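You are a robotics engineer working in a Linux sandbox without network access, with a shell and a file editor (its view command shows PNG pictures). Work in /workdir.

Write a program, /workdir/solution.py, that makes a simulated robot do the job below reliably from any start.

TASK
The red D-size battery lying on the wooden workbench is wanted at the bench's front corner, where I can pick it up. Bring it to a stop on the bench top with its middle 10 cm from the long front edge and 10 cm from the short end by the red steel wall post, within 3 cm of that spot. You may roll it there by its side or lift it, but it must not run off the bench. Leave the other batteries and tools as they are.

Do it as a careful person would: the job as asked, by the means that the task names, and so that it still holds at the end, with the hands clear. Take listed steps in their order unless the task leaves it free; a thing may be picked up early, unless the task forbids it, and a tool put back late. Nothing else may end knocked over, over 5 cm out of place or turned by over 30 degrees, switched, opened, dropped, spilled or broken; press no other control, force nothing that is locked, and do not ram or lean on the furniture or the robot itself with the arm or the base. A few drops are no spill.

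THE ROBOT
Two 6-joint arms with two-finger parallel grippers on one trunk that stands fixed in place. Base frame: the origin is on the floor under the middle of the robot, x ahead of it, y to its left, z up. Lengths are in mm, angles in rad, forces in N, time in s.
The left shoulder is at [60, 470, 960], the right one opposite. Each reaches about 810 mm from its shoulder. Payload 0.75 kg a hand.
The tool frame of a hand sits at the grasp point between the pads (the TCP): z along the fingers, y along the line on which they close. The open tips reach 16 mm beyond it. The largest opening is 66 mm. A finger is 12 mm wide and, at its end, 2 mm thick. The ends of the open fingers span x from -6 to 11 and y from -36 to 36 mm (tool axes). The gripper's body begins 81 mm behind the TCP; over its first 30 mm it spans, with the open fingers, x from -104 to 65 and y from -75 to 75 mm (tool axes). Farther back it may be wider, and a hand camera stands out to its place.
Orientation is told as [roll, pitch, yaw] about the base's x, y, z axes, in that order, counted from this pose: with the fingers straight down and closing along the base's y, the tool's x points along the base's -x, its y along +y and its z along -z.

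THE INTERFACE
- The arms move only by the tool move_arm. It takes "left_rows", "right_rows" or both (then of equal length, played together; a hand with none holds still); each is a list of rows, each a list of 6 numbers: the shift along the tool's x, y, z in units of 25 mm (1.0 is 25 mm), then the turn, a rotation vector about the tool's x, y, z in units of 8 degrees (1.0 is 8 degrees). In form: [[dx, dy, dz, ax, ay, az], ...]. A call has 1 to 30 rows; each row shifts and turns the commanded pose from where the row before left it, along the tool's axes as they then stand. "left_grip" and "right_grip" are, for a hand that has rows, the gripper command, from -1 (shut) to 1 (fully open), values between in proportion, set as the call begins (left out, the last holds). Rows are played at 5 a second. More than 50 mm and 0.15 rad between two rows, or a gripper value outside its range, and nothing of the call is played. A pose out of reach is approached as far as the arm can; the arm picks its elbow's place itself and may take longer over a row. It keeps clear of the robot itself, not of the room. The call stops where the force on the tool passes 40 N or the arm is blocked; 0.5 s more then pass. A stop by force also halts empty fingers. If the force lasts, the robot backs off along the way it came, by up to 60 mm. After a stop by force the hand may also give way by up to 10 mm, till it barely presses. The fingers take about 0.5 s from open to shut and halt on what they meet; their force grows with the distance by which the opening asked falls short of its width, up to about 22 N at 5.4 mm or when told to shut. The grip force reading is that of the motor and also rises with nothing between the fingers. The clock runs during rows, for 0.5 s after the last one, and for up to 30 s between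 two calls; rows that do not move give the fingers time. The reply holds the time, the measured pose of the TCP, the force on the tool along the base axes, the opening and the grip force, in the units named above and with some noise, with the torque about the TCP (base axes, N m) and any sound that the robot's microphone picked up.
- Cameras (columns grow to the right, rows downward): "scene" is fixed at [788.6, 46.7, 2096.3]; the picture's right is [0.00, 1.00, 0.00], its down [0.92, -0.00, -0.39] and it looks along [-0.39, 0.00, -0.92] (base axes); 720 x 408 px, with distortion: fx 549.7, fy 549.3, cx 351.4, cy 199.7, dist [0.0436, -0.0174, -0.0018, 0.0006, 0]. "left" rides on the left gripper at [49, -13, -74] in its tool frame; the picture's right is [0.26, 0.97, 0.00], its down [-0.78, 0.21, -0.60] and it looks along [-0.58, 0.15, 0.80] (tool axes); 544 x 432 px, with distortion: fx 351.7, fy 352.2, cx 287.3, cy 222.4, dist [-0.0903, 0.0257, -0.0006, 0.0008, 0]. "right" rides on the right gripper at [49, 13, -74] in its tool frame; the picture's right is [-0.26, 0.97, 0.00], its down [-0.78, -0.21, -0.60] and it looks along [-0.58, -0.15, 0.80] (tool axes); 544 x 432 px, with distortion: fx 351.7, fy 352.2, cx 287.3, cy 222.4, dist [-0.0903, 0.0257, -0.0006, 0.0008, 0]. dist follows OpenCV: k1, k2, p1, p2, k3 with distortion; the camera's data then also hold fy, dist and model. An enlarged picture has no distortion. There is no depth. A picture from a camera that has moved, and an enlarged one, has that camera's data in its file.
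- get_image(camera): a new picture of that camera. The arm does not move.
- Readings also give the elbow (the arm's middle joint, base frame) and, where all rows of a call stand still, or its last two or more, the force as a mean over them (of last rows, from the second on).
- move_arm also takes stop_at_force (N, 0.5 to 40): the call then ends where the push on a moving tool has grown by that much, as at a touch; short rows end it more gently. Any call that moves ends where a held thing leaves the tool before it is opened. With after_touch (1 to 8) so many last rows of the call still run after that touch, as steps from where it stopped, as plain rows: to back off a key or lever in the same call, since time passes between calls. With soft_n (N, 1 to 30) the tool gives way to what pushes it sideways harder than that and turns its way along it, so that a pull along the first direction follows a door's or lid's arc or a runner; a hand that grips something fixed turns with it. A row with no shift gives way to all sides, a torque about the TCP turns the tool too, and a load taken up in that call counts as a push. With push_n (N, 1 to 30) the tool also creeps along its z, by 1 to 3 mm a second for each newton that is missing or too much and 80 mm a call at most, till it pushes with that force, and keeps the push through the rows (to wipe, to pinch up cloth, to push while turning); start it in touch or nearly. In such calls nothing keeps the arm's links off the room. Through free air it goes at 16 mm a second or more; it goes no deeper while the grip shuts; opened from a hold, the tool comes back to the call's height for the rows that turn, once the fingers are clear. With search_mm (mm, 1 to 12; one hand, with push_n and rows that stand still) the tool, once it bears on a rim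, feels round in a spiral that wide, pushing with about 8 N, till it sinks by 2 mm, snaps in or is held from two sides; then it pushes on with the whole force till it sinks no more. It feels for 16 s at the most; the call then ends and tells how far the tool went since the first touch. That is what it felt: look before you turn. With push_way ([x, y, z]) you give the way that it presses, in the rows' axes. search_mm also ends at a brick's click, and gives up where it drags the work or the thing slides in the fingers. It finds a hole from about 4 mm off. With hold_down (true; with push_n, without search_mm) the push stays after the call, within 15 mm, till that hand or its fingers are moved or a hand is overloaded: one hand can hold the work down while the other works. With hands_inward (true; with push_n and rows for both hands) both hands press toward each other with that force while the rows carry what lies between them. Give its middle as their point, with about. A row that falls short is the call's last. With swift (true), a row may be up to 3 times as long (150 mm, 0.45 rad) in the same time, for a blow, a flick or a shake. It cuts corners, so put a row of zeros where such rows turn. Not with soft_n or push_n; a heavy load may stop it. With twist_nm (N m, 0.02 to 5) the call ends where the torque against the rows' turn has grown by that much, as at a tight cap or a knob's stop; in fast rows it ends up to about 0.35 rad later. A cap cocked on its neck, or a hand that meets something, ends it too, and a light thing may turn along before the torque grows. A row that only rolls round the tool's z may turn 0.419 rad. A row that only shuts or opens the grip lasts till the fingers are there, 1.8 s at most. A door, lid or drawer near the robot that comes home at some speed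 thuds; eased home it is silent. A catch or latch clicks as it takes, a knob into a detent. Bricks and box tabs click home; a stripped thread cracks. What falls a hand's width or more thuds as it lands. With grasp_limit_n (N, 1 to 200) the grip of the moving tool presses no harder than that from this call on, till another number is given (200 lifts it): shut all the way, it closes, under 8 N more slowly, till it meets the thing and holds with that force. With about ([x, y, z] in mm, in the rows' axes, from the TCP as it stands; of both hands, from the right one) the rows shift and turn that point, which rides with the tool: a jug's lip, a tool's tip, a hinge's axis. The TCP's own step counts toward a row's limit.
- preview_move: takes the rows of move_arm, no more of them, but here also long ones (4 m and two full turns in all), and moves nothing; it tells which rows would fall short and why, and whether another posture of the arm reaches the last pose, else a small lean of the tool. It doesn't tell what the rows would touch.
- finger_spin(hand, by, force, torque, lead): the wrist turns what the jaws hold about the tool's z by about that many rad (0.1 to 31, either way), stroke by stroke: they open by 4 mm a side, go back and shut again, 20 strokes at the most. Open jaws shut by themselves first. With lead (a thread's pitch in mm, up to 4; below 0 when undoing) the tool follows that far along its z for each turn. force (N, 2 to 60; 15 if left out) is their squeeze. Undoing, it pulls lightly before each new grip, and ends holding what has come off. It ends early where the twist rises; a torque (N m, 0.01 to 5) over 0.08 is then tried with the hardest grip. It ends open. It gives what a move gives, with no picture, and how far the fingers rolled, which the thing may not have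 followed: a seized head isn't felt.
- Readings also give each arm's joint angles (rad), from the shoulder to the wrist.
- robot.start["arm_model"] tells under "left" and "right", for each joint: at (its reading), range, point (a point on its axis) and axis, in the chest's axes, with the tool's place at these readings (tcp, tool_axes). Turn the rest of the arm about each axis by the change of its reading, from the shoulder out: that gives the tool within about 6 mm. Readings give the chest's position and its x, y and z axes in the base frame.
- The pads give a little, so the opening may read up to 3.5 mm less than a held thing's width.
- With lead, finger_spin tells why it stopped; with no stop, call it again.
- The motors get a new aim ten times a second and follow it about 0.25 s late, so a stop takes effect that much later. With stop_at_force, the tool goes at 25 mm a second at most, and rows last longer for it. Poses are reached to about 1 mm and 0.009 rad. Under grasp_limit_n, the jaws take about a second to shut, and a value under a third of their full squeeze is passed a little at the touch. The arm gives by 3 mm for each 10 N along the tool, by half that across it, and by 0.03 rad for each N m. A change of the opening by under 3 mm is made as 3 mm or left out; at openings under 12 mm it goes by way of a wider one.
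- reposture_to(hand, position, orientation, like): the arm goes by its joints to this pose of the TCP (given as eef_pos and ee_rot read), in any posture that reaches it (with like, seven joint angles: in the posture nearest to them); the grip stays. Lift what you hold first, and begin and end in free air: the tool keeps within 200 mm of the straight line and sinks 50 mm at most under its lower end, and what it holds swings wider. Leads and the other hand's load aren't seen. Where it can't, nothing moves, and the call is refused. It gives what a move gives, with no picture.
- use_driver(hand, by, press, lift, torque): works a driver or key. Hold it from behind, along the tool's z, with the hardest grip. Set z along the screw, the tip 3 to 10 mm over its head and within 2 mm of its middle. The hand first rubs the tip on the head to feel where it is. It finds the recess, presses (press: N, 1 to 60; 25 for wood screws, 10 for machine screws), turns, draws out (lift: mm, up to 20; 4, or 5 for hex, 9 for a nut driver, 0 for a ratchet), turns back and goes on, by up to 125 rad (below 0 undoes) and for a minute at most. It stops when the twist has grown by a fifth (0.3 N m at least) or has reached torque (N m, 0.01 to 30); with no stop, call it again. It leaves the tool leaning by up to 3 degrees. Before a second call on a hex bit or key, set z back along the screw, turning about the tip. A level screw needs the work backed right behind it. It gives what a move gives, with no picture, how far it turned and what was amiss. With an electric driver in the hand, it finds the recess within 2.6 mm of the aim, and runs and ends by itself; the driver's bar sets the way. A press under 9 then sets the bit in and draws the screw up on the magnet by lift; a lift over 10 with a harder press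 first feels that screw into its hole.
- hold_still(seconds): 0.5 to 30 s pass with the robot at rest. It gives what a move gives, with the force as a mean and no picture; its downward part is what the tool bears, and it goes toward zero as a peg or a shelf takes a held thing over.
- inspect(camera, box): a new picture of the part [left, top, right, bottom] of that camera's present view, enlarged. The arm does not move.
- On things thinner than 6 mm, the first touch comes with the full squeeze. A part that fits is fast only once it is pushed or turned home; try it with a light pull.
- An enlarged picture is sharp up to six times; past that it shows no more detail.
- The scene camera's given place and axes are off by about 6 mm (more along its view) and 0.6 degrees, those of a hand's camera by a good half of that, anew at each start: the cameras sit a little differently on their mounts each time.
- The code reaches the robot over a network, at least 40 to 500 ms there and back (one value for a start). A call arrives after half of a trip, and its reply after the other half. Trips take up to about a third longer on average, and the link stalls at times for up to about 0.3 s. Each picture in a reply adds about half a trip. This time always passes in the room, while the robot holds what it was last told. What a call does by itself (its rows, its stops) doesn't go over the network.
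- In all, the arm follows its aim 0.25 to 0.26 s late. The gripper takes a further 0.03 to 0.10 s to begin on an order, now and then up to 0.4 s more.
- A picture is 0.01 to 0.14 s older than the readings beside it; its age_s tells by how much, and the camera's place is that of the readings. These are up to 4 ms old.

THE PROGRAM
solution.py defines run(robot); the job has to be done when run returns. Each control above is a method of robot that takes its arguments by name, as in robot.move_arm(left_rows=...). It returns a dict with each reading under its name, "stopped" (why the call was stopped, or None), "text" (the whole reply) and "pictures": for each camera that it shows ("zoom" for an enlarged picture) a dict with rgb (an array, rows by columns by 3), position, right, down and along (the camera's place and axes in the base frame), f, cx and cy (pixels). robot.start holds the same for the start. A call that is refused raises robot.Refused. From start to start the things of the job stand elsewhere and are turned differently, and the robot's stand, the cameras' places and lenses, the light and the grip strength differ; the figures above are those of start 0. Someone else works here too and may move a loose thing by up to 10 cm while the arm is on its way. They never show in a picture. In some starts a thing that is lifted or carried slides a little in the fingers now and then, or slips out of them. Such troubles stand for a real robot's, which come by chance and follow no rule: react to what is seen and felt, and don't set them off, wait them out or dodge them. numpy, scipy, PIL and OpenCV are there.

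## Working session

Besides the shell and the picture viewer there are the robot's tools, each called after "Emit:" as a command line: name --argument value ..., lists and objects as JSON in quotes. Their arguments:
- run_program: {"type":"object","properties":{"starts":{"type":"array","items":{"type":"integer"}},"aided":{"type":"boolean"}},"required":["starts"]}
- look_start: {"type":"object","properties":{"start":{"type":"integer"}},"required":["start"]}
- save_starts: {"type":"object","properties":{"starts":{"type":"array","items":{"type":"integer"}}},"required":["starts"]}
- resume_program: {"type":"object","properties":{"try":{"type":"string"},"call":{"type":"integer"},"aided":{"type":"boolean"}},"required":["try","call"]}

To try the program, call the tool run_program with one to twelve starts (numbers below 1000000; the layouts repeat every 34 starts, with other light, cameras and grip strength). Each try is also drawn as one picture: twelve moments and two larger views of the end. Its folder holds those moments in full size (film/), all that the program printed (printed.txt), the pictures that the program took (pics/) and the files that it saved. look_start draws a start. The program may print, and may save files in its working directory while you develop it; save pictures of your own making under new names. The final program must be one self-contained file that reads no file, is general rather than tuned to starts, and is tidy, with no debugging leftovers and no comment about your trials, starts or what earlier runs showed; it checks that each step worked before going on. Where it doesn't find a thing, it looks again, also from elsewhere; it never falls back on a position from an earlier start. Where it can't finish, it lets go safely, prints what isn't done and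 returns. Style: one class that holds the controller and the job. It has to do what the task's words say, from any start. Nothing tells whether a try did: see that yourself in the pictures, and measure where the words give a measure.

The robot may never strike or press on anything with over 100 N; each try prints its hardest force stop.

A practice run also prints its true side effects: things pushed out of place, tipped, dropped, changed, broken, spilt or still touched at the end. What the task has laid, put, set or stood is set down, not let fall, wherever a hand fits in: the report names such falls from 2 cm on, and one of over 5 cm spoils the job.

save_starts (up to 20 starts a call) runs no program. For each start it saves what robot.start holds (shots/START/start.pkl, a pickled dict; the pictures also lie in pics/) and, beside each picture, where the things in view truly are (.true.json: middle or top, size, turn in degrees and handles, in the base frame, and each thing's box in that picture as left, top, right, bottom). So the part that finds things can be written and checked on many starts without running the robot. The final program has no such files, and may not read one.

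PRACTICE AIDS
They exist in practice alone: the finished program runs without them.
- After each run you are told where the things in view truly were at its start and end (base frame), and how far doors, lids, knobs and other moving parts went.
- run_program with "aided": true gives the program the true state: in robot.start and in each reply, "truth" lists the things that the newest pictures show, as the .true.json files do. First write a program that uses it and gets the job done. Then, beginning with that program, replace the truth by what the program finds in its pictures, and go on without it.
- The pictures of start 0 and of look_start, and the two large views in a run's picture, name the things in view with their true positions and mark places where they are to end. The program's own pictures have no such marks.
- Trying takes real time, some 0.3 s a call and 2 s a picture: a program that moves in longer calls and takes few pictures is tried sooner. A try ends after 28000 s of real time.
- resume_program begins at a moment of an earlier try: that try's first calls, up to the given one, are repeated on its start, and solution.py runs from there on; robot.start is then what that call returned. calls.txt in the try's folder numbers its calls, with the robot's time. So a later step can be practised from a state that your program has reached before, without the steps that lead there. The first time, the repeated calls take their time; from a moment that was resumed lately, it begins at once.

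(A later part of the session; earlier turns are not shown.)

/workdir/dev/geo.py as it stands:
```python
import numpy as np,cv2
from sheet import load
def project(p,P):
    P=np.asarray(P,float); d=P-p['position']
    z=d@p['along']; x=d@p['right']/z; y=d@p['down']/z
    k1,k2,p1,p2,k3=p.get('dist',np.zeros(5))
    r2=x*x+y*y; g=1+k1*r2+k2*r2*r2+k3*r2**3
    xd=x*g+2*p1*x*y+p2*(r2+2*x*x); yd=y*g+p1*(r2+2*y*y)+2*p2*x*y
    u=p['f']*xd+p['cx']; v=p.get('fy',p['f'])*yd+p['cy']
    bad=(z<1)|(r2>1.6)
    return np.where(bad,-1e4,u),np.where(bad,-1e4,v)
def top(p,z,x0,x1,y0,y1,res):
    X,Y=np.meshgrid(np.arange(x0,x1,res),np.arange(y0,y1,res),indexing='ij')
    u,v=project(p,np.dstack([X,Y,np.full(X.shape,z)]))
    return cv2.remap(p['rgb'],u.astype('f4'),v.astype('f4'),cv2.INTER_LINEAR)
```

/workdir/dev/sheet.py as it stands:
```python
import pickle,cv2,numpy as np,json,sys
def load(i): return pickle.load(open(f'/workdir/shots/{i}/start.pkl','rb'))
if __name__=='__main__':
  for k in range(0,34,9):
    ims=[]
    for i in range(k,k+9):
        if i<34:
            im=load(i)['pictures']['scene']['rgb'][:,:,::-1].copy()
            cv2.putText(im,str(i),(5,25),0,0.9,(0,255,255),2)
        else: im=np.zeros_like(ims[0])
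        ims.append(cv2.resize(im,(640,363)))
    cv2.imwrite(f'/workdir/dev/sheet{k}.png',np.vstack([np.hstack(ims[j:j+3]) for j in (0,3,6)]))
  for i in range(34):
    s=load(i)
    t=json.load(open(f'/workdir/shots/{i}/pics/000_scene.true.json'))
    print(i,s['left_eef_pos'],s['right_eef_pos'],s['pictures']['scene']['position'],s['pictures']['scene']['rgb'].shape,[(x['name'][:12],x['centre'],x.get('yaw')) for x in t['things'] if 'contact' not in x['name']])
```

View /workdir/dev/rectc.png

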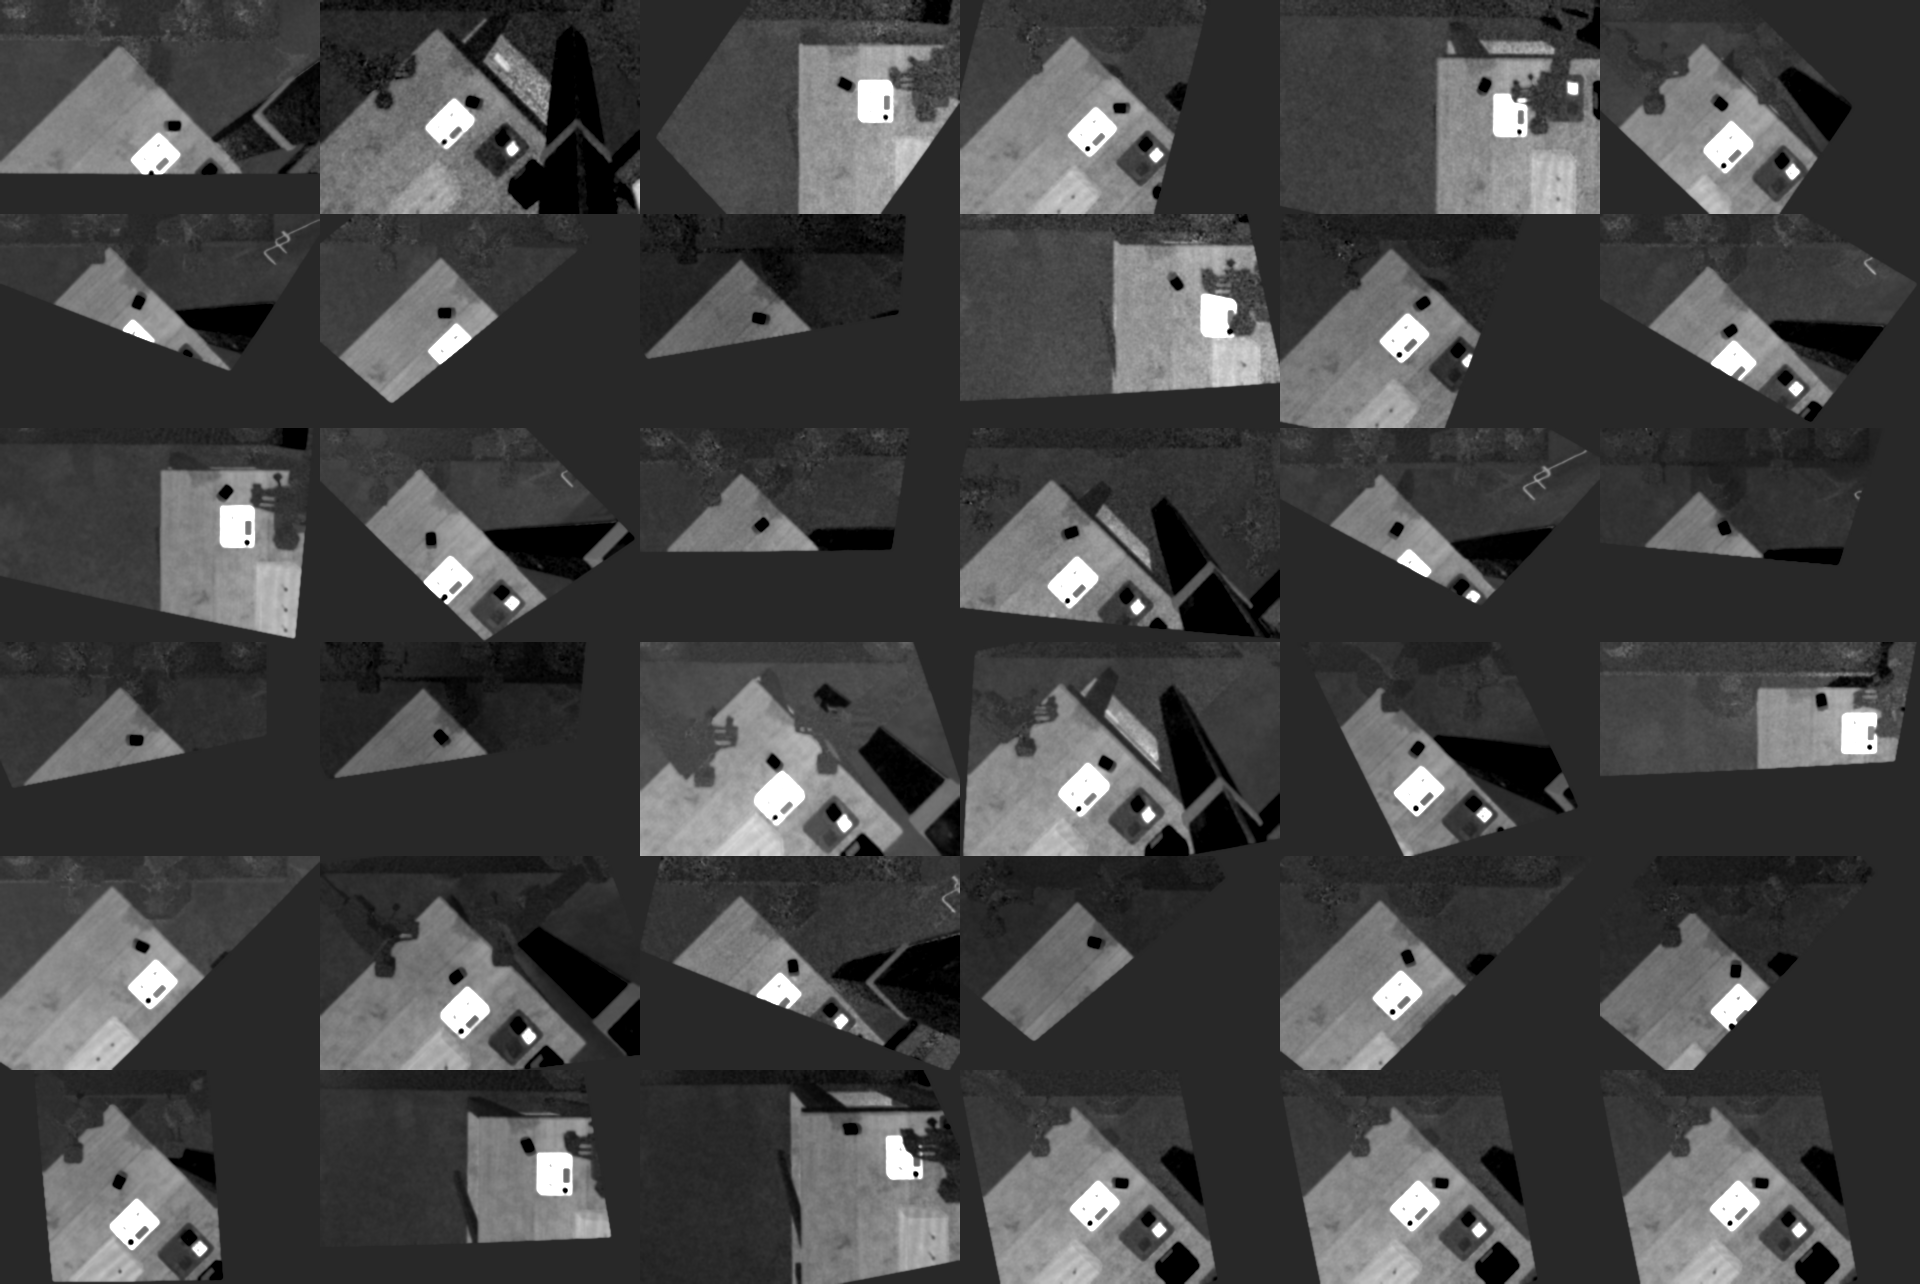

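```bash
cd /workdir/dev; cat > corner0.py <<'E'
from geo import *
import json
def truth(i):
    return json.load(open(f'/workdir/shots/{i}/pics/000_scene.true.json'))['things']
def corner(p,seed,z=930,res=2.5):
    x0,x1,y0,y1=seed[0]-450,seed[0]+350,seed[1]-500,seed[1]+400
    im=top(p,z,x0,x1,y0,y1,res)
    valid=cv2.erode((im.sum(2)>0).astype('u1'),np.ones((9,9)))>0
    L=np.log(cv2.GaussianBlur(im.astype('f4'),(0,0),1)+4)
    c=1.5*L[...,1]-L[...,2]-0.5*L[...,0]
    X,Y=np.meshgrid(np.arange(x0,x1,res),np.arange(y0,y1,res),indexing='ij')
    r=np.hypot(X-seed[0],Y-seed[1])
    w=np.median(c[valid&(r>45)&(r<90)])
    g=np.median(c[valid&(c<w-0.12)])
    m=((c>(w+g)/2)&valid).astype('u1')
    m=cv2.morphologyEx(m,cv2.MORPH_OPEN,np.ones((5,5)))
    n,lab=cv2.connectedComponents(m)
    k=np.bincount(lab[(r<90)&(lab>0)]).argmax()
    m=(lab==k).astype('u1')
    cs,_=cv2.findContours(m,cv2.RETR_EXTERNAL,cv2.CHAIN_APPROX_NONE)
    q=max(cs,key=len)[:,0]
    ok=cv2.erode(valid.astype('u1'),np.ones((5,5)),borderValue=0)[q[:,1],q[:,0]]>0
    P=np.c_[x0+q[:,1]*res,y0+q[:,0]*res][ok]
    best=None
    for a in np.radians(np.arange(-80,20,0.5)):
        u=np.array([np.cos(a),np.sin(a)]); v=np.array([-u[1],u[0]])
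        sc=0;off=[]
        for d in (u,v):
            t=P@d; t=t[t<np.dot(seed[:2],d)]
            if len(t)<5: sc=-1;break
            cnt=(np.abs(t[:,None]-t[None,::3])<3).sum(0); j=cnt.argmax()
            sc+=cnt[j]; off.append(t[np.abs(t-t[::3][j])<3].mean())
        if sc>0 and(best is None or sc>best[0]): best=(sc,a,off[0]*u+off[1]*v)
    return best,w,g
if __name__=='__main__':
  out={}
  for i in range(34):
    s=load(i); b=np.array(truth(i)[0]['centre'])
    (sc,a,c),w,g=corner(s['pictures']['scene'],b)
    a0=np.radians(round(np.degrees(a)/45)*45)
    u=np.array([np.cos(a0),np.sin(a0)]); v=np.array([-u[1],u[0]])
    R=np.array([u,v])
    goal=c+100*(u+v)
    out[i]=(c,a0,b,truth(i)[0]['yaw'])
    dl=lambda q:int(np.hypot(q[0]-60,q[1]-470)); dr=lambda q:int(np.hypot(q[0]-60,q[1]+470))
    print(i,np.degrees(a).round(1),c.round(),'goal',goal.round(),'batt uv',(R@(b[:2]-c)).round(),'L',dl(b),dl(goal),'R',dr(b),dr(goal),'Lsh uv',(R@([60,470]-c)).round(),'Ltcp',(R@(s['left_eef_pos'][:2]-c)).round(),round(float(w),2),round(float(g),2))
  import pickle; pickle.dump(out,open('corners.pkl','wb'))
E
python3 corner0.py
```

```text
0 -46.0 [269. -51.] goal [411. -51.] batt uv [ 67. 355.] L 599 628 R 803 546 Lsh uv [-517.  221.] Ltcp [-122.  184.] 0.22 0.04
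1 -45.5 [207. -61.] goal [349. -61.] batt uv [110. 294.] L 590 604 R 691 500 Lsh uv [-479.  271.] Ltcp [-464.  540.] 0.19 -0.03
2 0.0 [271.  95.] goal [371. 195.] batt uv [138. 170.] L 404 414 R 813 734 Lsh uv [-211.  375.] Ltcp [ 56. 307.] 0.22 0.06
3 -44.0 [234. -83.] goal [375. -83.] batt uv [ 56. 322.] L 572 636 R 724 498 Lsh uv [-514.  268.] Ltcp [-510.  533.] 0.23 0.03
4 0.0 [320.  88.] goal [420. 188.] batt uv [ 93. 184.] L 404 457 R 821 749 Lsh uv [-260.  382.] Ltcp [ 33. 298.] 0.2 0.03
5 -44.5 [ 263. -119.] goal [ 405. -119.] batt uv [107. 196.] L 671 682 R 588 491 Lsh uv [-560.  273.] Ltcp [-130.  152.] 0.19 0.03
6 -44.0 [228. -97.] goal [369. -97.] batt uv [ 55. 227.] L 577 646 R 615 484 Lsh uv [-520.  283.] Ltcp [-116.  175.] 0.19 0.02
7 -46.0 [263. -48.] goal [405. -48.] batt uv [127. 165.] L 639 622 R 608 545 Lsh uv [-510.  222.] Ltcp [-93. 109.] 0.18 0.03
8 -44.5 [ 269. -127.] goal [ 411. -127.] batt uv [ 97. 217.] L 669 692 R 607 490 Lsh uv [-570.  274.] Ltcp [-131.  149.] 0.13 -0.02
9 0.0 [218.  75.] goal [318. 175.] batt uv [128. 233.] L 327 391 R 828 694 Lsh uv [-158.  395.] Ltcp [ 38. 256.] 0.23 0.05
10 -44.0 [227. -86.] goal [368. -86.] batt uv [ 64. 234.] L 577 635 R 630 492 Lsh uv [-511.  275.] Ltcp [-484.  542.] 0.17 -0.01
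11 -45.5 [297. -92.] goal [438. -92.] batt uv [114. 232.] L 679 677 R 666 534 Lsh uv [-565.  230.] Ltcp [-157.  121.] 0.21 0.03
12 0.0 [259. 102.] goal [359. 202.] batt uv [ 90. 231.] L 319 401 R 853 736 Lsh uv [-199.  368.] Ltcp [ 22. 272.] 0.21 0.03
13 -45.5 [ 256. -126.] goal [ 397. -126.] batt uv [165. 228.] L 726 684 R 613 481 Lsh uv [-559.  283.] Ltcp [-113.  153.] 0.2 0.04
14 -44.0 [ 269. -123.] goal [ 410. -123.] batt uv [ 84. 186.] L 656 688 R 579 493 Lsh uv [-567.  272.] Ltcp [-115.  138.] 0.16 0.02
15 -45.0 [ 290. -158.] goal [ 432. -158.] batt uv [ 82. 199.] L 693 729 R 583 485 Lsh uv [-607.  281.] Ltcp [-369.  519.] 0.17 0.02
16 -44.5 [ 275. -128.] goal [ 416. -128.] batt uv [102. 188.] L 681 695 R 582 494 Lsh uv [-575.  271.] Ltcp [-114.  131.] 0.18 0.03
17 -44.5 [ 337. -134.] goal [ 479. -134.] batt uv [ 18. 167.] L 643 734 R 601 536 Lsh uv [-623.  231.] Ltcp [-194.  111.] 0.14 0.0
18 -44.5 [269. -54.] goal [411. -54.] batt uv [ 97. 179.] L 616 630 R 622 543 Lsh uv [-519.  223.] Ltcp [-90. 103.] 0.16 0.01
19 -45.5 [ 273. -116.] goal [ 414. -116.] batt uv [ 80. 180.] L 650 684 R 581 500 Lsh uv [-565.  264.] Ltcp [-138.  145.] 0.12 -0.02
20 -45.0 [238. -78.] goal [379. -78.] batt uv [154. 252.] L 666 634 R 655 505 Lsh uv [-513.  262.] Ltcp [-105.  152.] 0.24 0.06
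21 -44.5 [ 256. -128.] goal [ 397. -128.] batt uv [ 73. 340.] L 637 686 R 720 480 Lsh uv [-562.  285.] Ltcp [-535.  552.] 0.23 0.03
22 -45.0 [ 272. -126.] goal [ 413. -126.] batt uv [ 62. 254.] L 633 692 R 647 492 Lsh uv [-571.  272.] Ltcp [-133.  147.] 0.19 0.01
23 0.0 [275.  90.] goal [375. 190.] batt uv [ 53. 241.] L 301 421 R 844 731 Lsh uv [-215.  380.] Ltcp [ 98. 321.] 0.23 0.05
24 -44.5 [212. -82.] goal [354. -82.] batt uv [ 95. 247.] L 593 625 R 633 486 Lsh uv [-498.  282.] Ltcp [-103.  179.] 0.22 0.04
25 -44.5 [250. -57.] goal [392. -57.] batt uv [160. 268.] L 668 622 R 694 529 Lsh uv [-507.  238.] Ltcp [-98. 128.] 0.18 -0.0
26 -45.5 [ 248. -124.] goal [ 390. -124.] batt uv [ 57. 348.] L 613 679 R 728 477 Lsh uv [-553.  287.] Ltcp [-532.  556.] 0.2 0.02
27 -44.5 [270. -63.] goal [411. -63.] batt uv [ 45. 167.] L 573 638 R 610 537 Lsh uv [-525.  229.] Ltcp [-95. 108.] 0.14 -0.01
28 -45.0 [ 263. -128.] goal [ 405. -128.] batt uv [ 71. 237.] L 639 690 R 622 485 Lsh uv [-567.  279.] Ltcp [-499.  636.] 0.18 0.01
29 -44.5 [ 307. -158.] goal [ 448. -158.] batt uv [ 28. 263.] L 646 738 R 657 497 Lsh uv [-618.  270.] Ltcp [-203.  156.] 0.15 -0.01
30 -45.5 [228. -77.] goal [369. -77.] batt uv [183. 211.] L 691 628 R 607 499 Lsh uv [-506.  269.] Ltcp [-57. 137.] 0.18 0.01
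31 0.0 [279.  53.] goal [379. 153.] batt uv [ 91. 218.] L 368 450 R 803 699 Lsh uv [-219.  417.] Ltcp [ -3. 262.] 0.17 0.0
32 1.0 [265.  63.] goal [365. 163.] batt uv [ 55. 215.] L 323 432 R 791 702 Lsh uv [-205.  407.] Ltcp [-32. 285.] 0.16 -0.01
33 -45.0 [238. -73.] goal [380. -73.] batt uv [ 75. 307.] L 586 630 R 717 509 Lsh uv [-510.  258.] Ltcp [-502.  523.] 0.23 0.03
```

```bash
cd /workdir/dev; cat > post.py <<'E'
from geo import *
import pickle
C=pickle.load(open('corners.pkl','rb'))
ims=[]
for i,cam in ((1,'scene'),(15,'scene'),(21,'scene'),(26,'scene'),(26,'right'),(0,'left')):
    p=load(i)['pictures'][cam]; c,a,_,_=C[i]
    if i==1: c=np.array([368-141.4,-85])
    if i==0: c=np.array([403-141.4,-49])
    u=np.array([np.cos(a),np.sin(a)]); v=np.array([-u[1],u[0]])
    im=p['rgb'][:,:,::-1].copy()
    U=(-180,-40);V=(520,660)
    def W(uu,vv,z): return np.r_[c+uu*u+vv*v,z]
    def line(A,B,col):
        t=np.linspace(0,1,30)[:,None]; x,y=project(p,A*(1-t)+B*t)
        ok=x>-5000
        cv2.polylines(im,[np.c_[x,y][ok].astype('i4')],False,col,1)
    for uu in U:
        for vv in V: line(W(uu,vv,0),W(uu,vv,1500),(0,255,0))
    for z in (0,930):
        q=[W(U[0],V[0],z),W(U[1],V[0],z),W(U[1],V[1],z),W(U[0],V[1],z)]
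        for k in range(4): line(q[k],q[(k+1)%4],(255,255,0))
    line(W(0,0,930),W(0,700,930),(0,0,255));line(W(0,0,930),W(900,0,930),(0,0,255))
    o=np.zeros((432,720,3),'u1'); o[:im.shape[0],:im.shape[1]]=im; ims.append(o)
cv2.imwrite('post.png',np.vstack([np.hstack(ims[j:j+2]) for j in (0,2,4)]))
E
python3 post.py
```

```text
(no output)
```

View /workdir/dev/post.png

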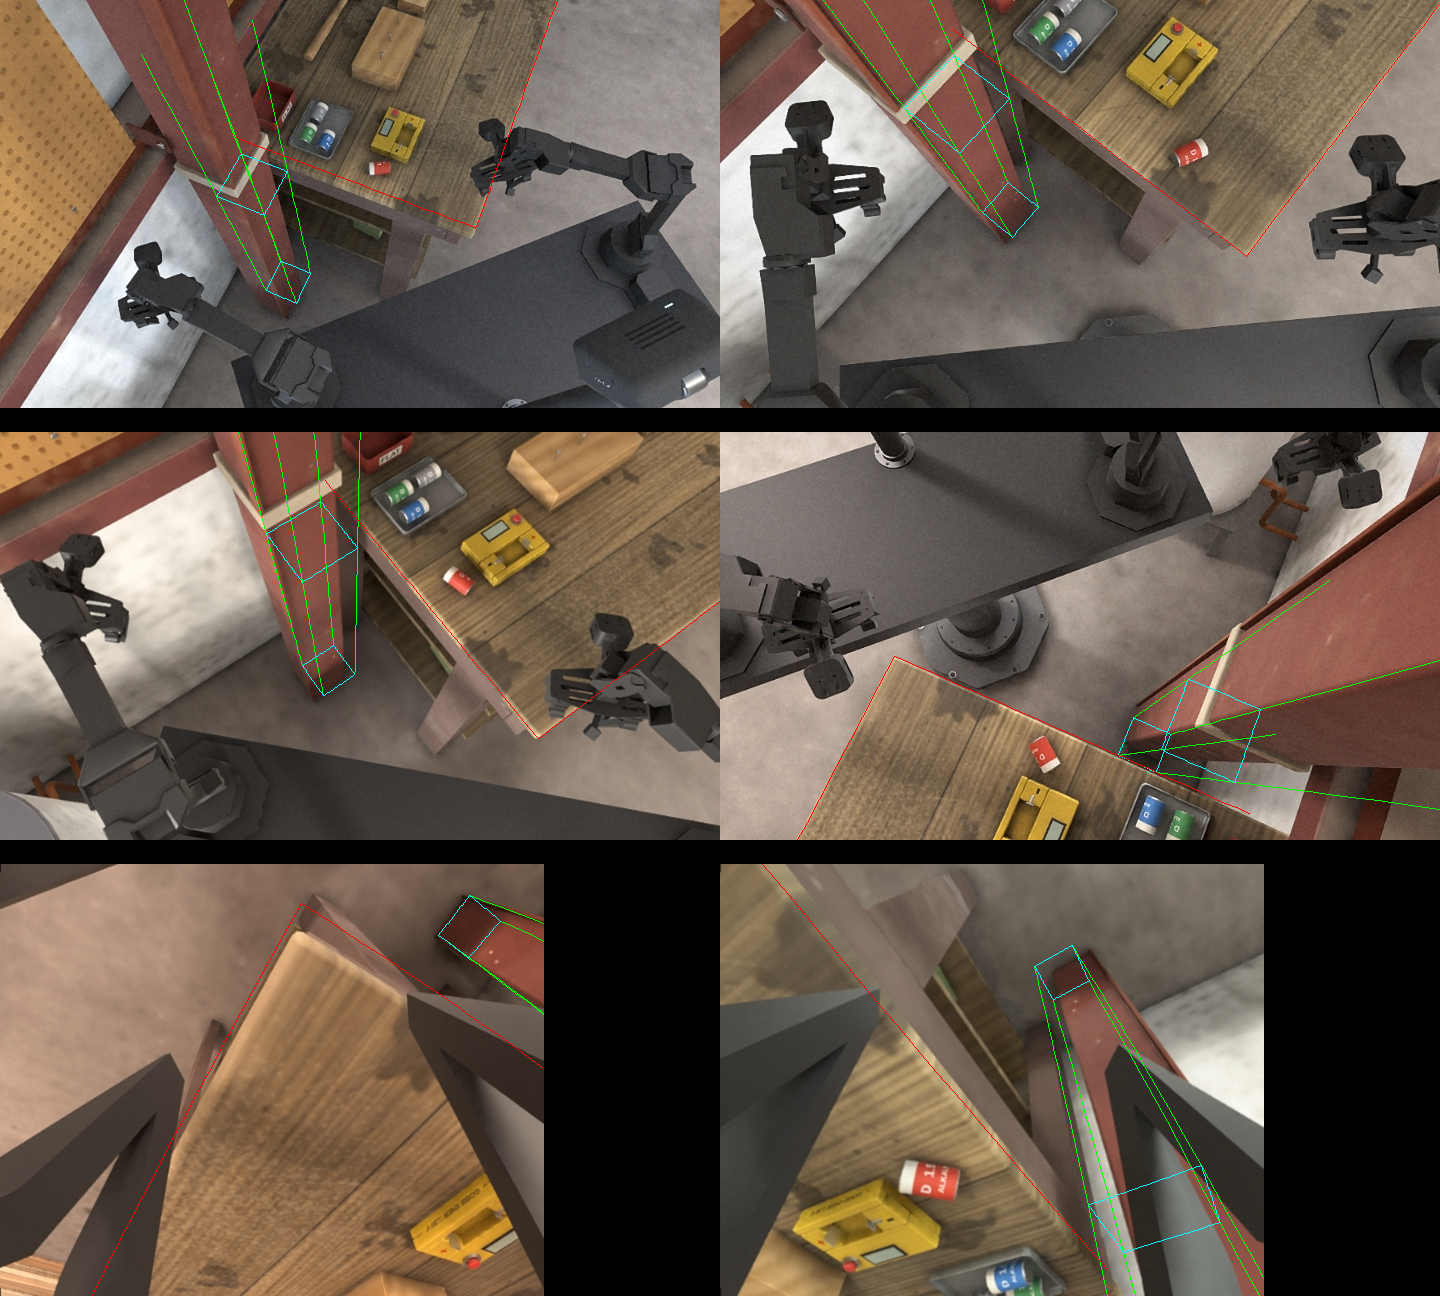

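```bash
cd /workdir; cat > solution.py <<'E'
import numpy as np, pickle, time
from scipy.spatial.transform import Rotation as Rot
R0=np.diag([-1.,1,-1])
def run(robot):
    log=[]; st={'r':robot.start}
    def keep(tag,r):
        log.append((tag,r)); 
        if 'left_eef_pos' in r: st['r']=r
        print('---',tag,r.get('stopped'),list(r.get('pictures',{})), [ (t['centre'],t['yaw']) for t in r.get('truth',[]) if t['name']=='d-size battery'] if isinstance(r.get('truth'),list) else r.get('truth'))
        return r
    def pose(h):
        r=st['r']; return np.array(r[h+'_eef_pos']),Rot.from_euler('xyz',r[h+'_ee_rot']).as_matrix()@R0
    def rows(h,p,R,step=25,turn=0.12):
        p0,Ra=pose(h); rv=Rot.from_matrix(Ra.T@R).as_rotvec()
        n=int(max(1,np.ceil(np.linalg.norm(p-p0)/step),np.ceil(np.linalg.norm(rv)/turn)))
        out=[]
        for k in range(n):
            Rk=Ra@Rot.from_rotvec(rv*k/n).as_matrix()
            out.append(list(Rk.T@(p-p0)/n/25)+list(np.degrees(rv/n)/8))
        return out
    def move(tag,h,p,R,step=25,**kw):
        rw=rows(h,np.array(p,float),R,step)
        for k in range(0,len(rw),30):
            r=keep(tag,robot.move_arm(**{h+'_rows':rw[k:k+30]},**kw))
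        print('  err',(pose(h)[0]-p).round(1),np.degrees(Rot.from_matrix(pose(h)[1].T@R).as_rotvec()).round(2),r[h+'_force'],r[h+'_finger_gap'],r[h+'_gripper_force'],r['t'])
        return r
    def grip(tag,h,g,n=3,**kw):
        r=keep(tag,robot.move_arm(**{h+'_rows':[[0]*6]*n,h+'_grip':g},**kw)); print('  ',r[h+'_eef_pos'],r[h+'_force'],r[h+'_finger_gap'],r[h+'_gripper_force'],r['t']); return r
    def down(yaw): return Rot.from_euler('z',yaw,degrees=True).as_matrix()@R0
    tr=robot.start['truth']; tr=tr['things'] if isinstance(tr,dict) else tr
    b=[t for t in tr if t['name']=='d-size battery'][0]; c=np.array(b['centre'])
    print(b)
    r=keep('zoom',robot.inspect(camera='scene',box=[220,150,340,218])); print(r['text'], {k:v for k,v in r['pictures']['zoom'].items() if k!='rgb'})
    if c[1]<150:
        h='right'; goal=np.array([405,-119.]); a=-45
        r=move('park','left',[200,330,1130],down(-45)); print(r['text'])
        lookyaw=150; yaw=(b['yaw']-45+90)%180-90+45
        look=goal+np.array([np.cos(np.radians(a)),np.sin(np.radians(a))])*60
    else:
        h='left'; goal=np.array([371,195.]); a=0; lookyaw=-110; yaw=(b['yaw']+35+90)%180-90-35
        look=goal+[0,60]
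    print(robot.preview_move(**{h+'_rows':rows(h,np.r_[look,1130],down(lookyaw))}))
    print(robot.preview_move(**{h+'_rows':[[-20,0,0,0,0,0],[0,0,1,0,0,0]]}))
    r=move('look',h,np.r_[look,1130],down(lookyaw))
    keep('img',robot.get_image(camera=h)); keep('img',robot.get_image(camera='scene'))
    d=np.array([np.cos(np.radians(yaw)),np.sin(np.radians(yaw)),0])
    move('hover',h,c-d*40+[0,0,110],down(yaw))
    r=keep('img',robot.get_image(camera=h))
    tr=r['truth']; tr=tr['things'] if isinstance(tr,dict) else tr
    c=np.array([t for t in tr if t['name']=='d-size battery'][0]['centre'])
    move('near',h,c+[0,0,50],down(yaw),**{h+'_grip':0.6})
    keep('zoom',robot.inspect(camera=h,box=[170,60,370,220]))
    move('down',h,c+[0,0,4],down(yaw),step=5,stop_at_force=4)
    grip('shut',h,-1,n=5)
    move('lift',h,c+[0,0,19],down(yaw),step=5)
    keep('img',robot.get_image(camera='scene'))
    move('carry',h,np.r_[goal,965],down(yaw),step=10)
    r=move('set',h,np.r_[goal,944],down(yaw),step=2,stop_at_force=2); print(r['text'])
    grip('open1',h,0.15)
    grip('open2',h,0.8)
    move('up',h,np.r_[goal,1050],down(yaw),step=10)
    keep('hold',robot.hold_still(seconds=3))
    keep('img',robot.get_image(camera=h))
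    pickle.dump(log,open('log.pkl','wb'))
E
```

```text
(no output)
```

Emit:
run_program --starts '[5,2]' --aided true

```text
start 5: the program ran to its end; ended at 31 s after 23 calls; force stops 0; side effects: none; picture: runs/004_start5/film.png
truly, at the start (base frame, mm): d-size battery middle [478.0, -56.0, 946.0], turned -130.0 degrees; battery tester minus contact middle [600.0, -10.0, 957.0], slid to -0.0 (shut 0.0, open 8.0); battery tester middle [643.0, -22.0, 948.0], turned -45.0 degrees; battery tester test button middle [701.0, -37.0, 967.0], slid to -0.0 (shut 0.0, open 4.0)
truly, at the end (base frame, mm): d-size battery middle [493.0, 8.0, 947.0], turned -125.0 degrees; battery tester minus contact middle [600.0, -10.0, 957.0], slid to -0.0 (shut 0.0, open 8.0); battery tester middle [643.0, -22.0, 948.0], turned -45.0 degrees; battery tester test button middle [701.0, -37.0, 967.0], slid to -0.0 (shut 0.0, open 4.0); d-size battery middle [697.0, 173.0, 950.0], turned -45.0 degrees; left nail middle [834.0, -99.0, 1001.0], slid to 0.0 (shut 0.0, open 26.0)
truly, parts that move: battery tester minus contact slides from 0 (shut) to 8 (open) mm: -0 at the start, -0 to -0 on the way, -0 at the end; battery tester test button slides from 0 (shut) to 4 (open) mm: -0 at the start, -0 to -0 on the way, -0 at the end; left nail slides from 0 (shut) to 26 (open) mm: 0 at the start, 0 to 0 on the way, 0 at the end
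wn stopped in row 3 (right hand): the force on the tool changed by as much as was asked; the commanded pose now lies on the row's line, as far along as the tool got [] [([478.0, -56.0, 946.0], -130.0), ([697.0, 173.0, 950.0], -45.0)]
  err [-35.4 -74.3 122.4] [ 1.11 -1.55 49.39] [0.0, 0.6, -8.2] 53.0 0.0 12.5
--- shut None [] [([478.0, -56.0, 946.0], -130.0), ([697.0, 173.0, 950.0], -45.0)]
   [440.5, -132.2, 1085.2] [-5.1, -4.8, -5.3] 0.0 18.0 14.4
--- lift None [] [([478.0, -56.0, 946.0], -130.0), ([697.0, 173.0, 950.0], -45.0), ([736.0, 212.0, 950.0], -45.0), ([789.0, 159.0, 950.0], -45.0)]
  err [-24.  -50.8  81.8] [-0.12  0.69 29.7 ] [-2.0, -3.3, 3.1] 0.0 17.7 17.6
--- img None ['scene'] [([478.0, -56.0, 946.0], -130.0), ([697.0, 173.0, 950.0], -45.0), ([736.0, 212.0, 950.0], -45.0), ([789.0, 159.0, 950.0], -45.0)]
--- carry None [] [([493.0, 8.0, 947.0], -125.0), ([697.0, 173.0, 950.0], -45.0)]
  err [  1.    0.8 -17.9] [ 0.   -2.01 -0.1 ] [17.6, 16.6, 1.8] 0.0 17.9 20.3
--- set None [] [([493.0, 8.0, 947.0], -125.0), ([697.0, 173.0, 950.0], -45.0)]
  err [-0.2  0.2  2.3] [-0.11 -0.   -0.21] [17.3, 14.9, 3.1] 0.0 18.1 21.3
t: 21.3
left_eef_pos: [201.1, 329.5, 1129.9]
left_ee_rot: [-0.005, -0.004, -0.787]
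left_force: [1.8, -2.6, 5.6]
left_moment: [0.32, 0.33, 0.01]
left_finger_gap: 65.9
left_gripper_force: 0.0
left_joint angles: [0.778, -0.497, 0.0, 1.806, 0.005, 1.831, -0.007]
left_elbow: [-5.0, 534.0, 1252.0]
right_eef_pos: [404.8, -118.8, 946.3]
right_ee_rot: [-0.002, 0.0, 0.869]
right_force: [17.3, 14.9, 3.1]
right_moment: [-0.24, 0.27, 0.04]
right_finger_gap: 0.0
right_gripper_force: 18.1
right_joint angles: [0.796, 0.501, 0.0, 1.232, -0.002, 1.408, -0.075]
right_elbow: [197.0, -330.0, 1195.0]
right joints allow a turn about the tool's z of: [3.142, -2.967]
chest position: [-0.0, -0.1, 960.0]
chest axes: [[1.0, 0.0, 0.0], [0.0, 1.0, 0.0], [0.0, 0.0, 1.0]]
--- open1 None [] [([493.0, 8.0, 947.0], -125.0), ([697.0, 173.0, 950.0], -45.0)]
   [405.3, -119.3, 946.4] [17.4, 14.4, 2.5] 37.8 0.1 22.6
--- open2 None [] [([493.0, 8.0, 947.0], -125.0), ([697.0, 173.0, 950.0], -45.0)]
   [403.8, -119.2, 946.5] [1.6, 1.2, -4.5] 59.7 0.1 24.0
--- up None [] [([493.0, 8.0, 947.0], -125.0), ([697.0, 173.0, 950.0], -45.0)]
  err [-1.9 -1.   6.8] [0.   0.97 0.13] [-11.6, -12.5, -11.3] 59.7 0.0 26.9
--- hold None [] [([493.0, 8.0, 947.0], -125.0), ([697.0, 173.0, 950.0], -45.0)]
--- img None ['right'] [([493.0, 8.0, 947.0], -125.0), ([697.0, 173.0, 950.0], -45.0)]

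start 2: the program ran to its end; ended at 24 s after 21 calls; force stops 0; side effects: none; picture: runs/004_start2/film.png
truly, at the start (base frame, mm): d-size battery middle [409.0, 265.0, 946.0], turned 63.0 degrees; battery tester minus contact middle [431.0, 353.0, 957.0], slid to -0.0 (shut 0.0, open 8.0); battery tester middle [470.0, 375.0, 948.0], turned 0.0 degrees; d-size battery middle [370.0, 551.0, 950.0], turned 0.0 degrees; battery tester test button middle [522.0, 405.0, 967.0], slid to -0.0 (shut 0.0, open 4.0); d-size battery middle [370.0, 606.0, 950.0], turned 0.0 degrees; battery tray middle [408.0, 583.0, 937.0], turned -90.0 degrees; d-size battery middle [445.0, 606.0, 950.0], turned 0.0 degrees; left nail middle [660.0, 520.0, 1001.0], slid to 0.0 (shut 0.0, open 26.0); flat battery tub middle [410.0, 740.0, 955.0], turned -90.0 degrees; nailing block middle [730.0, 520.0, 962.0], turned 0.0 degrees
truly, at the end (base frame, mm): d-size battery middle [371.0, 198.0, 947.0], turned 65.0 degrees; battery tester middle [470.0, 375.0, 948.0], turned 0.0 degrees; battery tester test button middle [522.0, 405.0, 967.0], slid to -0.0 (shut 0.0, open 4.0); d-size battery middle [370.0, 551.0, 950.0], turned 0.0 degrees; battery tray middle [408.0, 583.0, 937.0], turned -90.0 degrees; d-size battery middle [370.0, 606.0, 950.0], turned 0.0 degrees; d-size battery middle [445.0, 606.0, 950.0], turned 0.0 degrees
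truly, parts that move: battery tester minus contact slides from 0 (shut) to 8 (open) mm: -0 at the start, -0 to -0 on the way, -0 at the end; battery tester test button slides from 0 (shut) to 4 (open) mm: -0 at the start, -0 to -0 on the way, -0 at the end; left nail slides from 0 (shut) to 26 (open) mm: 0 at the start, 0 to 0 on the way, 0 at the end
 267.0, 951.0], 65.0), ([370.0, 551.0, 950.0], 0.0), ([370.0, 606.0, 950.0], 0.0), ([445.0, 606.0, 950.0], 0.0)]
--- carry None [] [([371.0, 198.0, 971.0], 65.0), ([370.0, 551.0, 950.0], 0.0), ([370.0, 606.0, 950.0], 0.0), ([445.0, 606.0, 950.0], 0.0)]
  err [0.2 1.  6.6] [ 0.57 -0.29 -0.23] [-10.9, 11.4, -4.7] 30.1 31.4 14.9
--- set stopped in row 3 (left hand): the force on the tool changed by as much as was asked; the commanded pose now lies on the row's line, as far along as the tool got [] [([370.0, 198.0, 971.0], 65.0), ([370.0, 551.0, 950.0], 0.0), ([370.0, 606.0, 950.0], 0.0), ([445.0, 606.0, 950.0], 0.0)]
  err [ 0.   0.6 27.8] [ 0.52 -0.29 -0.23] [-7.3, 6.7, -4.3] 30.1 30.8 16.0
t: 16.0
left_eef_pos: [371.0, 195.6, 971.8]
left_ee_rot: [0.009, 0.005, -2.046]
left_force: [-7.3, 6.7, -4.3]
left_moment: [-0.31, -0.23, 0.03]
left_finger_gap: 30.1
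left_gripper_force: 30.8
left_joint angles: [0.728, 0.213, 0.0, 1.592, -0.009, 1.33, -1.318]
left_elbow: [151.0, 389.0, 1241.0]
right_eef_pos: [299.8, -469.9, 1157.5]
right_ee_rot: [0.002, 0.009, -0.005]
right_force: [1.3, -0.9, 1.3]
right_moment: [-0.1, 0.06, 0.01]
right_finger_gap: 66.1
right_gripper_force: 0.1
right_joint angles: [-0.002, -0.337, 0.0, 1.588, 0.002, 1.901, 0.003]
right_elbow: [17.1, -470.1, 1263.0]
left joints allow a turn about the tool's z of: [1.745, -4.363]
chest position: [0.1, -0.1, 960.2]
chest axes: [[1.0, 0.0, 0.0], [0.0, 1.0, 0.0], [0.0, 0.0, 1.0]]
stopped in row 3 (left hand): the force on the tool changed by as much as was asked; the commanded pose now lies on the row's line, as far along as the tool got
--- open1 None [] [([371.0, 198.0, 947.0], 65.0), ([370.0, 551.0, 950.0], 0.0), ([370.0, 606.0, 950.0], 0.0), ([445.0, 606.0, 950.0], 0.0)]
   [371.2, 195.7, 972.4] [-10.5, 9.8, -4.5] 38.1 0.0 17.3
--- open2 None [] [([371.0, 198.0, 947.0], 65.0), ([370.0, 551.0, 950.0], 0.0), ([370.0, 606.0, 950.0], 0.0), ([445.0, 606.0, 950.0], 0.0)]
   [370.6, 194.7, 972.7] [-10.4, 7.9, -3.9] 59.1 0.0 18.7
--- up None [] [([371.0, 198.0, 947.0], 65.0), ([370.0, 551.0, 950.0], 0.0), ([370.0, 606.0, 950.0], 0.0), ([445.0, 606.0, 950.0], 0.0)]
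  err [ 2.6 -0.8 -8.8] [-1.2  -0.52  0.01] [-4.5, 1.5, -7.9] 59.1 0.0 20.8
--- hold None [] [([371.0, 198.0, 947.0], 65.0), ([370.0, 551.0, 950.0], 0.0), ([370.0, 606.0, 950.0], 0.0), ([445.0, 606.0, 950.0], 0.0)]
--- img None ['left'] [([371.0, 198.0, 947.0], 65.0), ([370.0, 551.0, 950.0], 0.0), ([370.0, 606.0, 950.0], 0.0), ([445.0, 606.0, 950.0], 0.0)]
```

```bash
cd /workdir; ls runs/004_start5 runs/004_start5/pics; cut -c1-260 runs/004_start5/printed.txt | sed 's/\[(\[.*//' | head -90; echo ======; cut -c1-260 runs/004_start2/printed.txt | sed 's/, (\[370.0, 551.*//' | grep -v "^left_\|^right_\|^chest"; cat runs/004_start2/calls.txt | cut -c1-200
```

```text
runs/004_start5:
calls.txt
film
film.png
log.pkl
pics
printed.txt
solution.py

runs/004_start5/pics:
000_left.json
000_left.png
000_right.json
000_right.png
000_scene.json
000_scene.png
001_zoom.json
001_zoom.png
007_right.json
007_right.png
008_scene.json
008_scene.png
010_right.json
010_right.png
012_zoom.json
012_zoom.png
018_scene.json
018_scene.png
027_right.json
027_right.png
{'name': 'd-size battery', 'centre': [478.0, -56.0, 946.0], 'size': [61.0, 33.0, 33.0], 'yaw': -130.0, 'tilt': 0, 'foot_top_z': [930.0, 963.0]}
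--- zoom None ['zoom'] 
6.01 times; it has an f, cx and cy of its own {'position': array([ 217.3,   32.2, 1751.5]), 'right': array([-0.6912, -0.7226,  0.    ]), 'down': array([-0.6978,  0.6675, -0.2599]), 'along': array([ 0.1878, -0.1797, -0.9656]), 'f': 3303.5, 'cx': 788.3, 'cy': 29
--- park None [] 
  err [ 1.5 -1.9  0.6] [-0.29  0.29 -0.09] [6.1, -6.7, 6.5] 65.9 0.0 2.9
t: 2.9
left_eef_pos: [201.5, 328.1, 1130.6]
left_ee_rot: [-0.005, -0.005, -0.787]
left_force: [6.1, -6.7, 6.5]
left_moment: [-0.31, -0.3, 0.02]
left_finger_gap: 65.9
left_gripper_force: 0.0
left_joint angles: [0.782, -0.494, 0.0, 1.801, 0.005, 1.831, -0.003]
left_elbow: [-3.8, 532.9, 1251.9]
right_eef_pos: [302.8, -184.3, 1114.0]
right_ee_rot: [-0.01, 0.007, 0.0]
right_force: [-2.3, -3.4, -5.2]
right_moment: [0.24, -0.14, 0.04]
right_finger_gap: 65.9
right_gripper_force: 0.1
right_joint angles: [0.866, 0.08, 0.0, 1.292, 0.0, 1.784, 0.866]
right_elbow: [113.9, -405.9, 1253.8]
left joints allow a turn about the tool's z of: [2.967, -2.967]
chest position: [-0.0, -0.1, 960.0]
chest axes: [[1.0, 0.0, 0.0], [0.0, 1.0, 0.0], [0.0, 0.0, 1.0]]
{'stopped': None, 'text': 'right hand would fall short: row 20, 21, 22 (row 20: joint 5 at its end (1 is at the shoulder); short by 3.0 mm and 0.052 rad; no clear posture reaches the last pose from here; it does with the tool turned by [0.454, -0.262, 0.0] rad
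{'stopped': None, 'text': 'right hand would fall short: row 1, 2 (row 1: joint 5 at its end (1 is at the shoulder); short by 344.0 mm and 0.0 rad; no clear posture reaches the last pose from here)', 'right hand would fall short': 'row 1, 2 (row 1: joint 5 at i
--- look None [] 
  err [-17.   -2.8  -0.4] [ -0.13   0.1  -15.81] [-7.5, -5.5, -4.8] 65.9 0.1 7.6
--- img None ['right'] 
--- img None ['scene'] 
--- hover None [] 
  err [-15.8 -60.2  53.1] [-0.17  0.31 61.67] [-6.9, -5.9, -2.5] 65.9 0.1 9.2
--- img None ['right'] 
--- near None [] 
  err [-36.9 -76.9  96.3] [-0.3  0.6 51.3] [-1.0, -1.0, 4.5] 53.0 0.1 10.2
--- zoom None ['zoom'] 
--- down stopped in row 2 (right hand): the force on the tool changed by as much as was asked; the commanded pose now lies on the row's line, as far along as the tool got [] 
--- down stopped in row 3 (right hand): the force on the tool changed by as much as was asked; the commanded pose now lies on the row's line, as far along as the tool got [] 
  err [-35.4 -74.3 122.4] [ 1.11 -1.55 49.39] [0.0, 0.6, -8.2] 53.0 0.0 12.5
--- shut None [] 
   [440.5, -132.2, 1085.2] [-5.1, -4.8, -5.3] 0.0 18.0 14.4
--- lift None [] 
  err [-24.  -50.8  81.8] [-0.12  0.69 29.7 ] [-2.0, -3.3, 3.1] 0.0 17.7 17.6
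--- img None ['scene'] 
--- carry None [] 
  err [  1.    0.8 -17.9] [ 0.   -2.01 -0.1 ] [17.6, 16.6, 1.8] 0.0 17.9 20.3
--- set None [] 
  err [-0.2  0.2  2.3] [-0.11 -0.   -0.21] [17.3, 14.9, 3.1] 0.0 18.1 21.3
t: 21.3
left_eef_pos: [201.1, 329.5, 1129.9]
left_ee_rot: [-0.005, -0.004, -0.787]
left_force: [1.8, -2.6, 5.6]
left_moment: [0.32, 0.33, 0.01]
left_finger_gap: 65.9
left_gripper_force: 0.0
left_joint angles: [0.778, -0.497, 0.0, 1.806, 0.005, 1.831, -0.007]
left_elbow: [-5.0, 534.0, 1252.0]
right_eef_pos: [404.8, -118.8, 946.3]
right_ee_rot: [-0.002, 0.0, 0.869]
right_force: [17.3, 14.9, 3.1]
right_moment: [-0.24, 0.27, 0.04]
right_finger_gap: 0.0
right_gripper_force: 18.1
right_joint angles: [0.796, 0.501, 0.0, 1.232, -0.002, 1.408, -0.075]
right_elbow: [197.0, -330.0, 1195.0]
right joints allow a turn about the tool's z of: [3.142, -2.967]
chest position: [-0.0, -0.1, 960.0]
chest axes: [[1.0, 0.0, 0.0], [0.0, 1.0, 0.0], [0.0, 0.0, 1.0]]
--- open1 None [] 
   [405.3, -119.3, 946.4] [17.4, 14.4, 2.5] 37.8 0.1 22.6
--- open2 None [] 
   [403.8, -119.2, 946.5] [1.6, 1.2, -4.5] 59.7 0.1 24.0
--- up None [] 
  err [-1.9 -1.   6.8] [0.   0.97 0.13] [-11.6, -12.5, -11.3] 59.7 0.0 26.9
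--- hold None [] 
--- img None ['right'] 
======
{'name': 'd-size battery', 'centre': [409.0, 265.0, 946.0], 'size': [61.0, 33.0, 33.0], 'yaw': 63.0, 'tilt': 0, 'foot_top_z': [930.0, 963.0]}
--- zoom None ['zoom'] [([409.0, 265.0, 946.0], 63.0)
6.01 times; it has an f, cx and cy of its own {'position': array([ 120.5,  -37.2, 1954.9]), 'right': array([ 0.8167, -0.577 ,  0.    ]), 'down': array([-0.5483, -0.776 , -0.3118]), 'along': array([ 0.1799,  0.2546, -0.9502]), 'f': 3303.5, 'cx': 788.3, 'cy': 29
{'stopped': None, 'text': 'every row is in reach', 'every row is in reach': '', 'truth': [{'name': 'd-size battery', 'centre': [409.0, 265.0, 946.0], 'size': [61.0, 33.0, 33.0], 'yaw': 63.0, 'tilt': 0, 'foot_top_z': [930.0, 963.0]}, {'name': 'battery tester mi
{'stopped': None, 'text': 'left hand would fall short: row 1, 2 (row 1: the arm is stretched; short by 261.0 mm and 0.0 rad; no clear posture reaches the last pose from here)', 'left hand would fall short': 'row 1, 2 (row 1: the arm is stretched; short by 261.
--- look None [] [([409.0, 265.0, 946.0], 63.0)
  err [0.1 2.9 0. ] [ 0.52 -0.12  0.51] [-12.5, 8.3, -10.9] 66.1 0.0 4.0
--- img None ['left'] [([409.0, 265.0, 946.0], 63.0), ([445.0, 606.0, 950.0], 0.0)]
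--- img None ['scene'] [([409.0, 265.0, 946.0], 63.0)
--- hover None [] [([409.0, 265.0, 946.0], 63.0)
  err [-0.5 -3.7  5.3] [ 0.29 -0.17 -0.17] [1.9, -1.6, 6.4] 66.1 0.0 5.7
--- img None ['left'] [([409.0, 265.0, 946.0], 63.0)
--- near None [] [([409.0, 265.0, 946.0], 63.0)
  err [ 2.2  2.7 -0.1] [-0.4   0.11  0.  ] [2.0, 0.2, 6.0] 52.8 0.0 6.9
--- zoom None ['zoom'] [([409.0, 265.0, 946.0], 63.0)
--- down None [] [([409.0, 265.0, 946.0], 63.0)
  err [-1.7 -0.9 -0.5] [0.   0.11 0.  ] [1.4, -0.7, 5.5] 52.8 0.1 9.5
--- shut None [] [([408.0, 266.0, 946.0], 65.0)
   [407.8, 263.9, 948.8] [3.3, -0.7, 7.6] 30.8 33.3 11.3
--- lift None [] [([405.0, 267.0, 951.0], 65.0)
  err [ -3.8   0.4 -11.4] [-1.2  -0.   -0.11] [-7.2, 3.4, -7.3] 30.8 33.4 12.6
--- img None ['scene'] [([405.0, 267.0, 951.0], 65.0)
--- carry None [] [([371.0, 198.0, 971.0], 65.0)
  err [0.2 1.  6.6] [ 0.57 -0.29 -0.23] [-10.9, 11.4, -4.7] 30.1 31.4 14.9
--- set stopped in row 3 (left hand): the force on the tool changed by as much as was asked; the commanded pose now lies on the row's line, as far along as the tool got [] [([370.0, 198.0, 971.0], 65.0)
  err [ 0.   0.6 27.8] [ 0.52 -0.29 -0.23] [-7.3, 6.7, -4.3] 30.1 30.8 16.0
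t: 16.0
left joints allow a turn about the tool's z of: [1.745, -4.363]
stopped in row 3 (left hand): the force on the tool changed by as much as was asked; the commanded pose now lies on the row's line, as far along as the tool got
--- open1 None [] [([371.0, 198.0, 947.0], 65.0)
   [371.2, 195.7, 972.4] [-10.5, 9.8, -4.5] 38.1 0.0 17.3
--- open2 None [] [([371.0, 198.0, 947.0], 65.0)
   [370.6, 194.7, 972.7] [-10.4, 7.9, -3.9] 59.1 0.0 18.7
--- up None [] [([371.0, 198.0, 947.0], 65.0)
  err [ 2.6 -0.8 -8.8] [-1.2  -0.52  0.01] [-4.5, 1.5, -7.9] 59.1 0.0 20.8
--- hold None [] [([371.0, 198.0, 947.0], 65.0)
--- img None ['left'] [([371.0, 198.0, 947.0], 65.0)
1 0.1 s inspect
2 0.1 s preview_move
3 0.2 s preview_move
4 4.0 s move_arm
5 4.0 s get_image
6 4.1 s get_image
7 5.7 s move_arm
8 5.7 s get_image
9 6.9 s move_arm
10 6.9 s inspect
11 9.5 s move_arm
12 11.3 s move_arm
13 12.6 s move_arm
14 12.7 s get_image
15 14.9 s move_arm
16 16.0 s move_arm
17 17.3 s move_arm
18 18.7 s move_arm
19 20.8 s move_arm
20 24.4 s hold_still
21 24.4 s get_image
```

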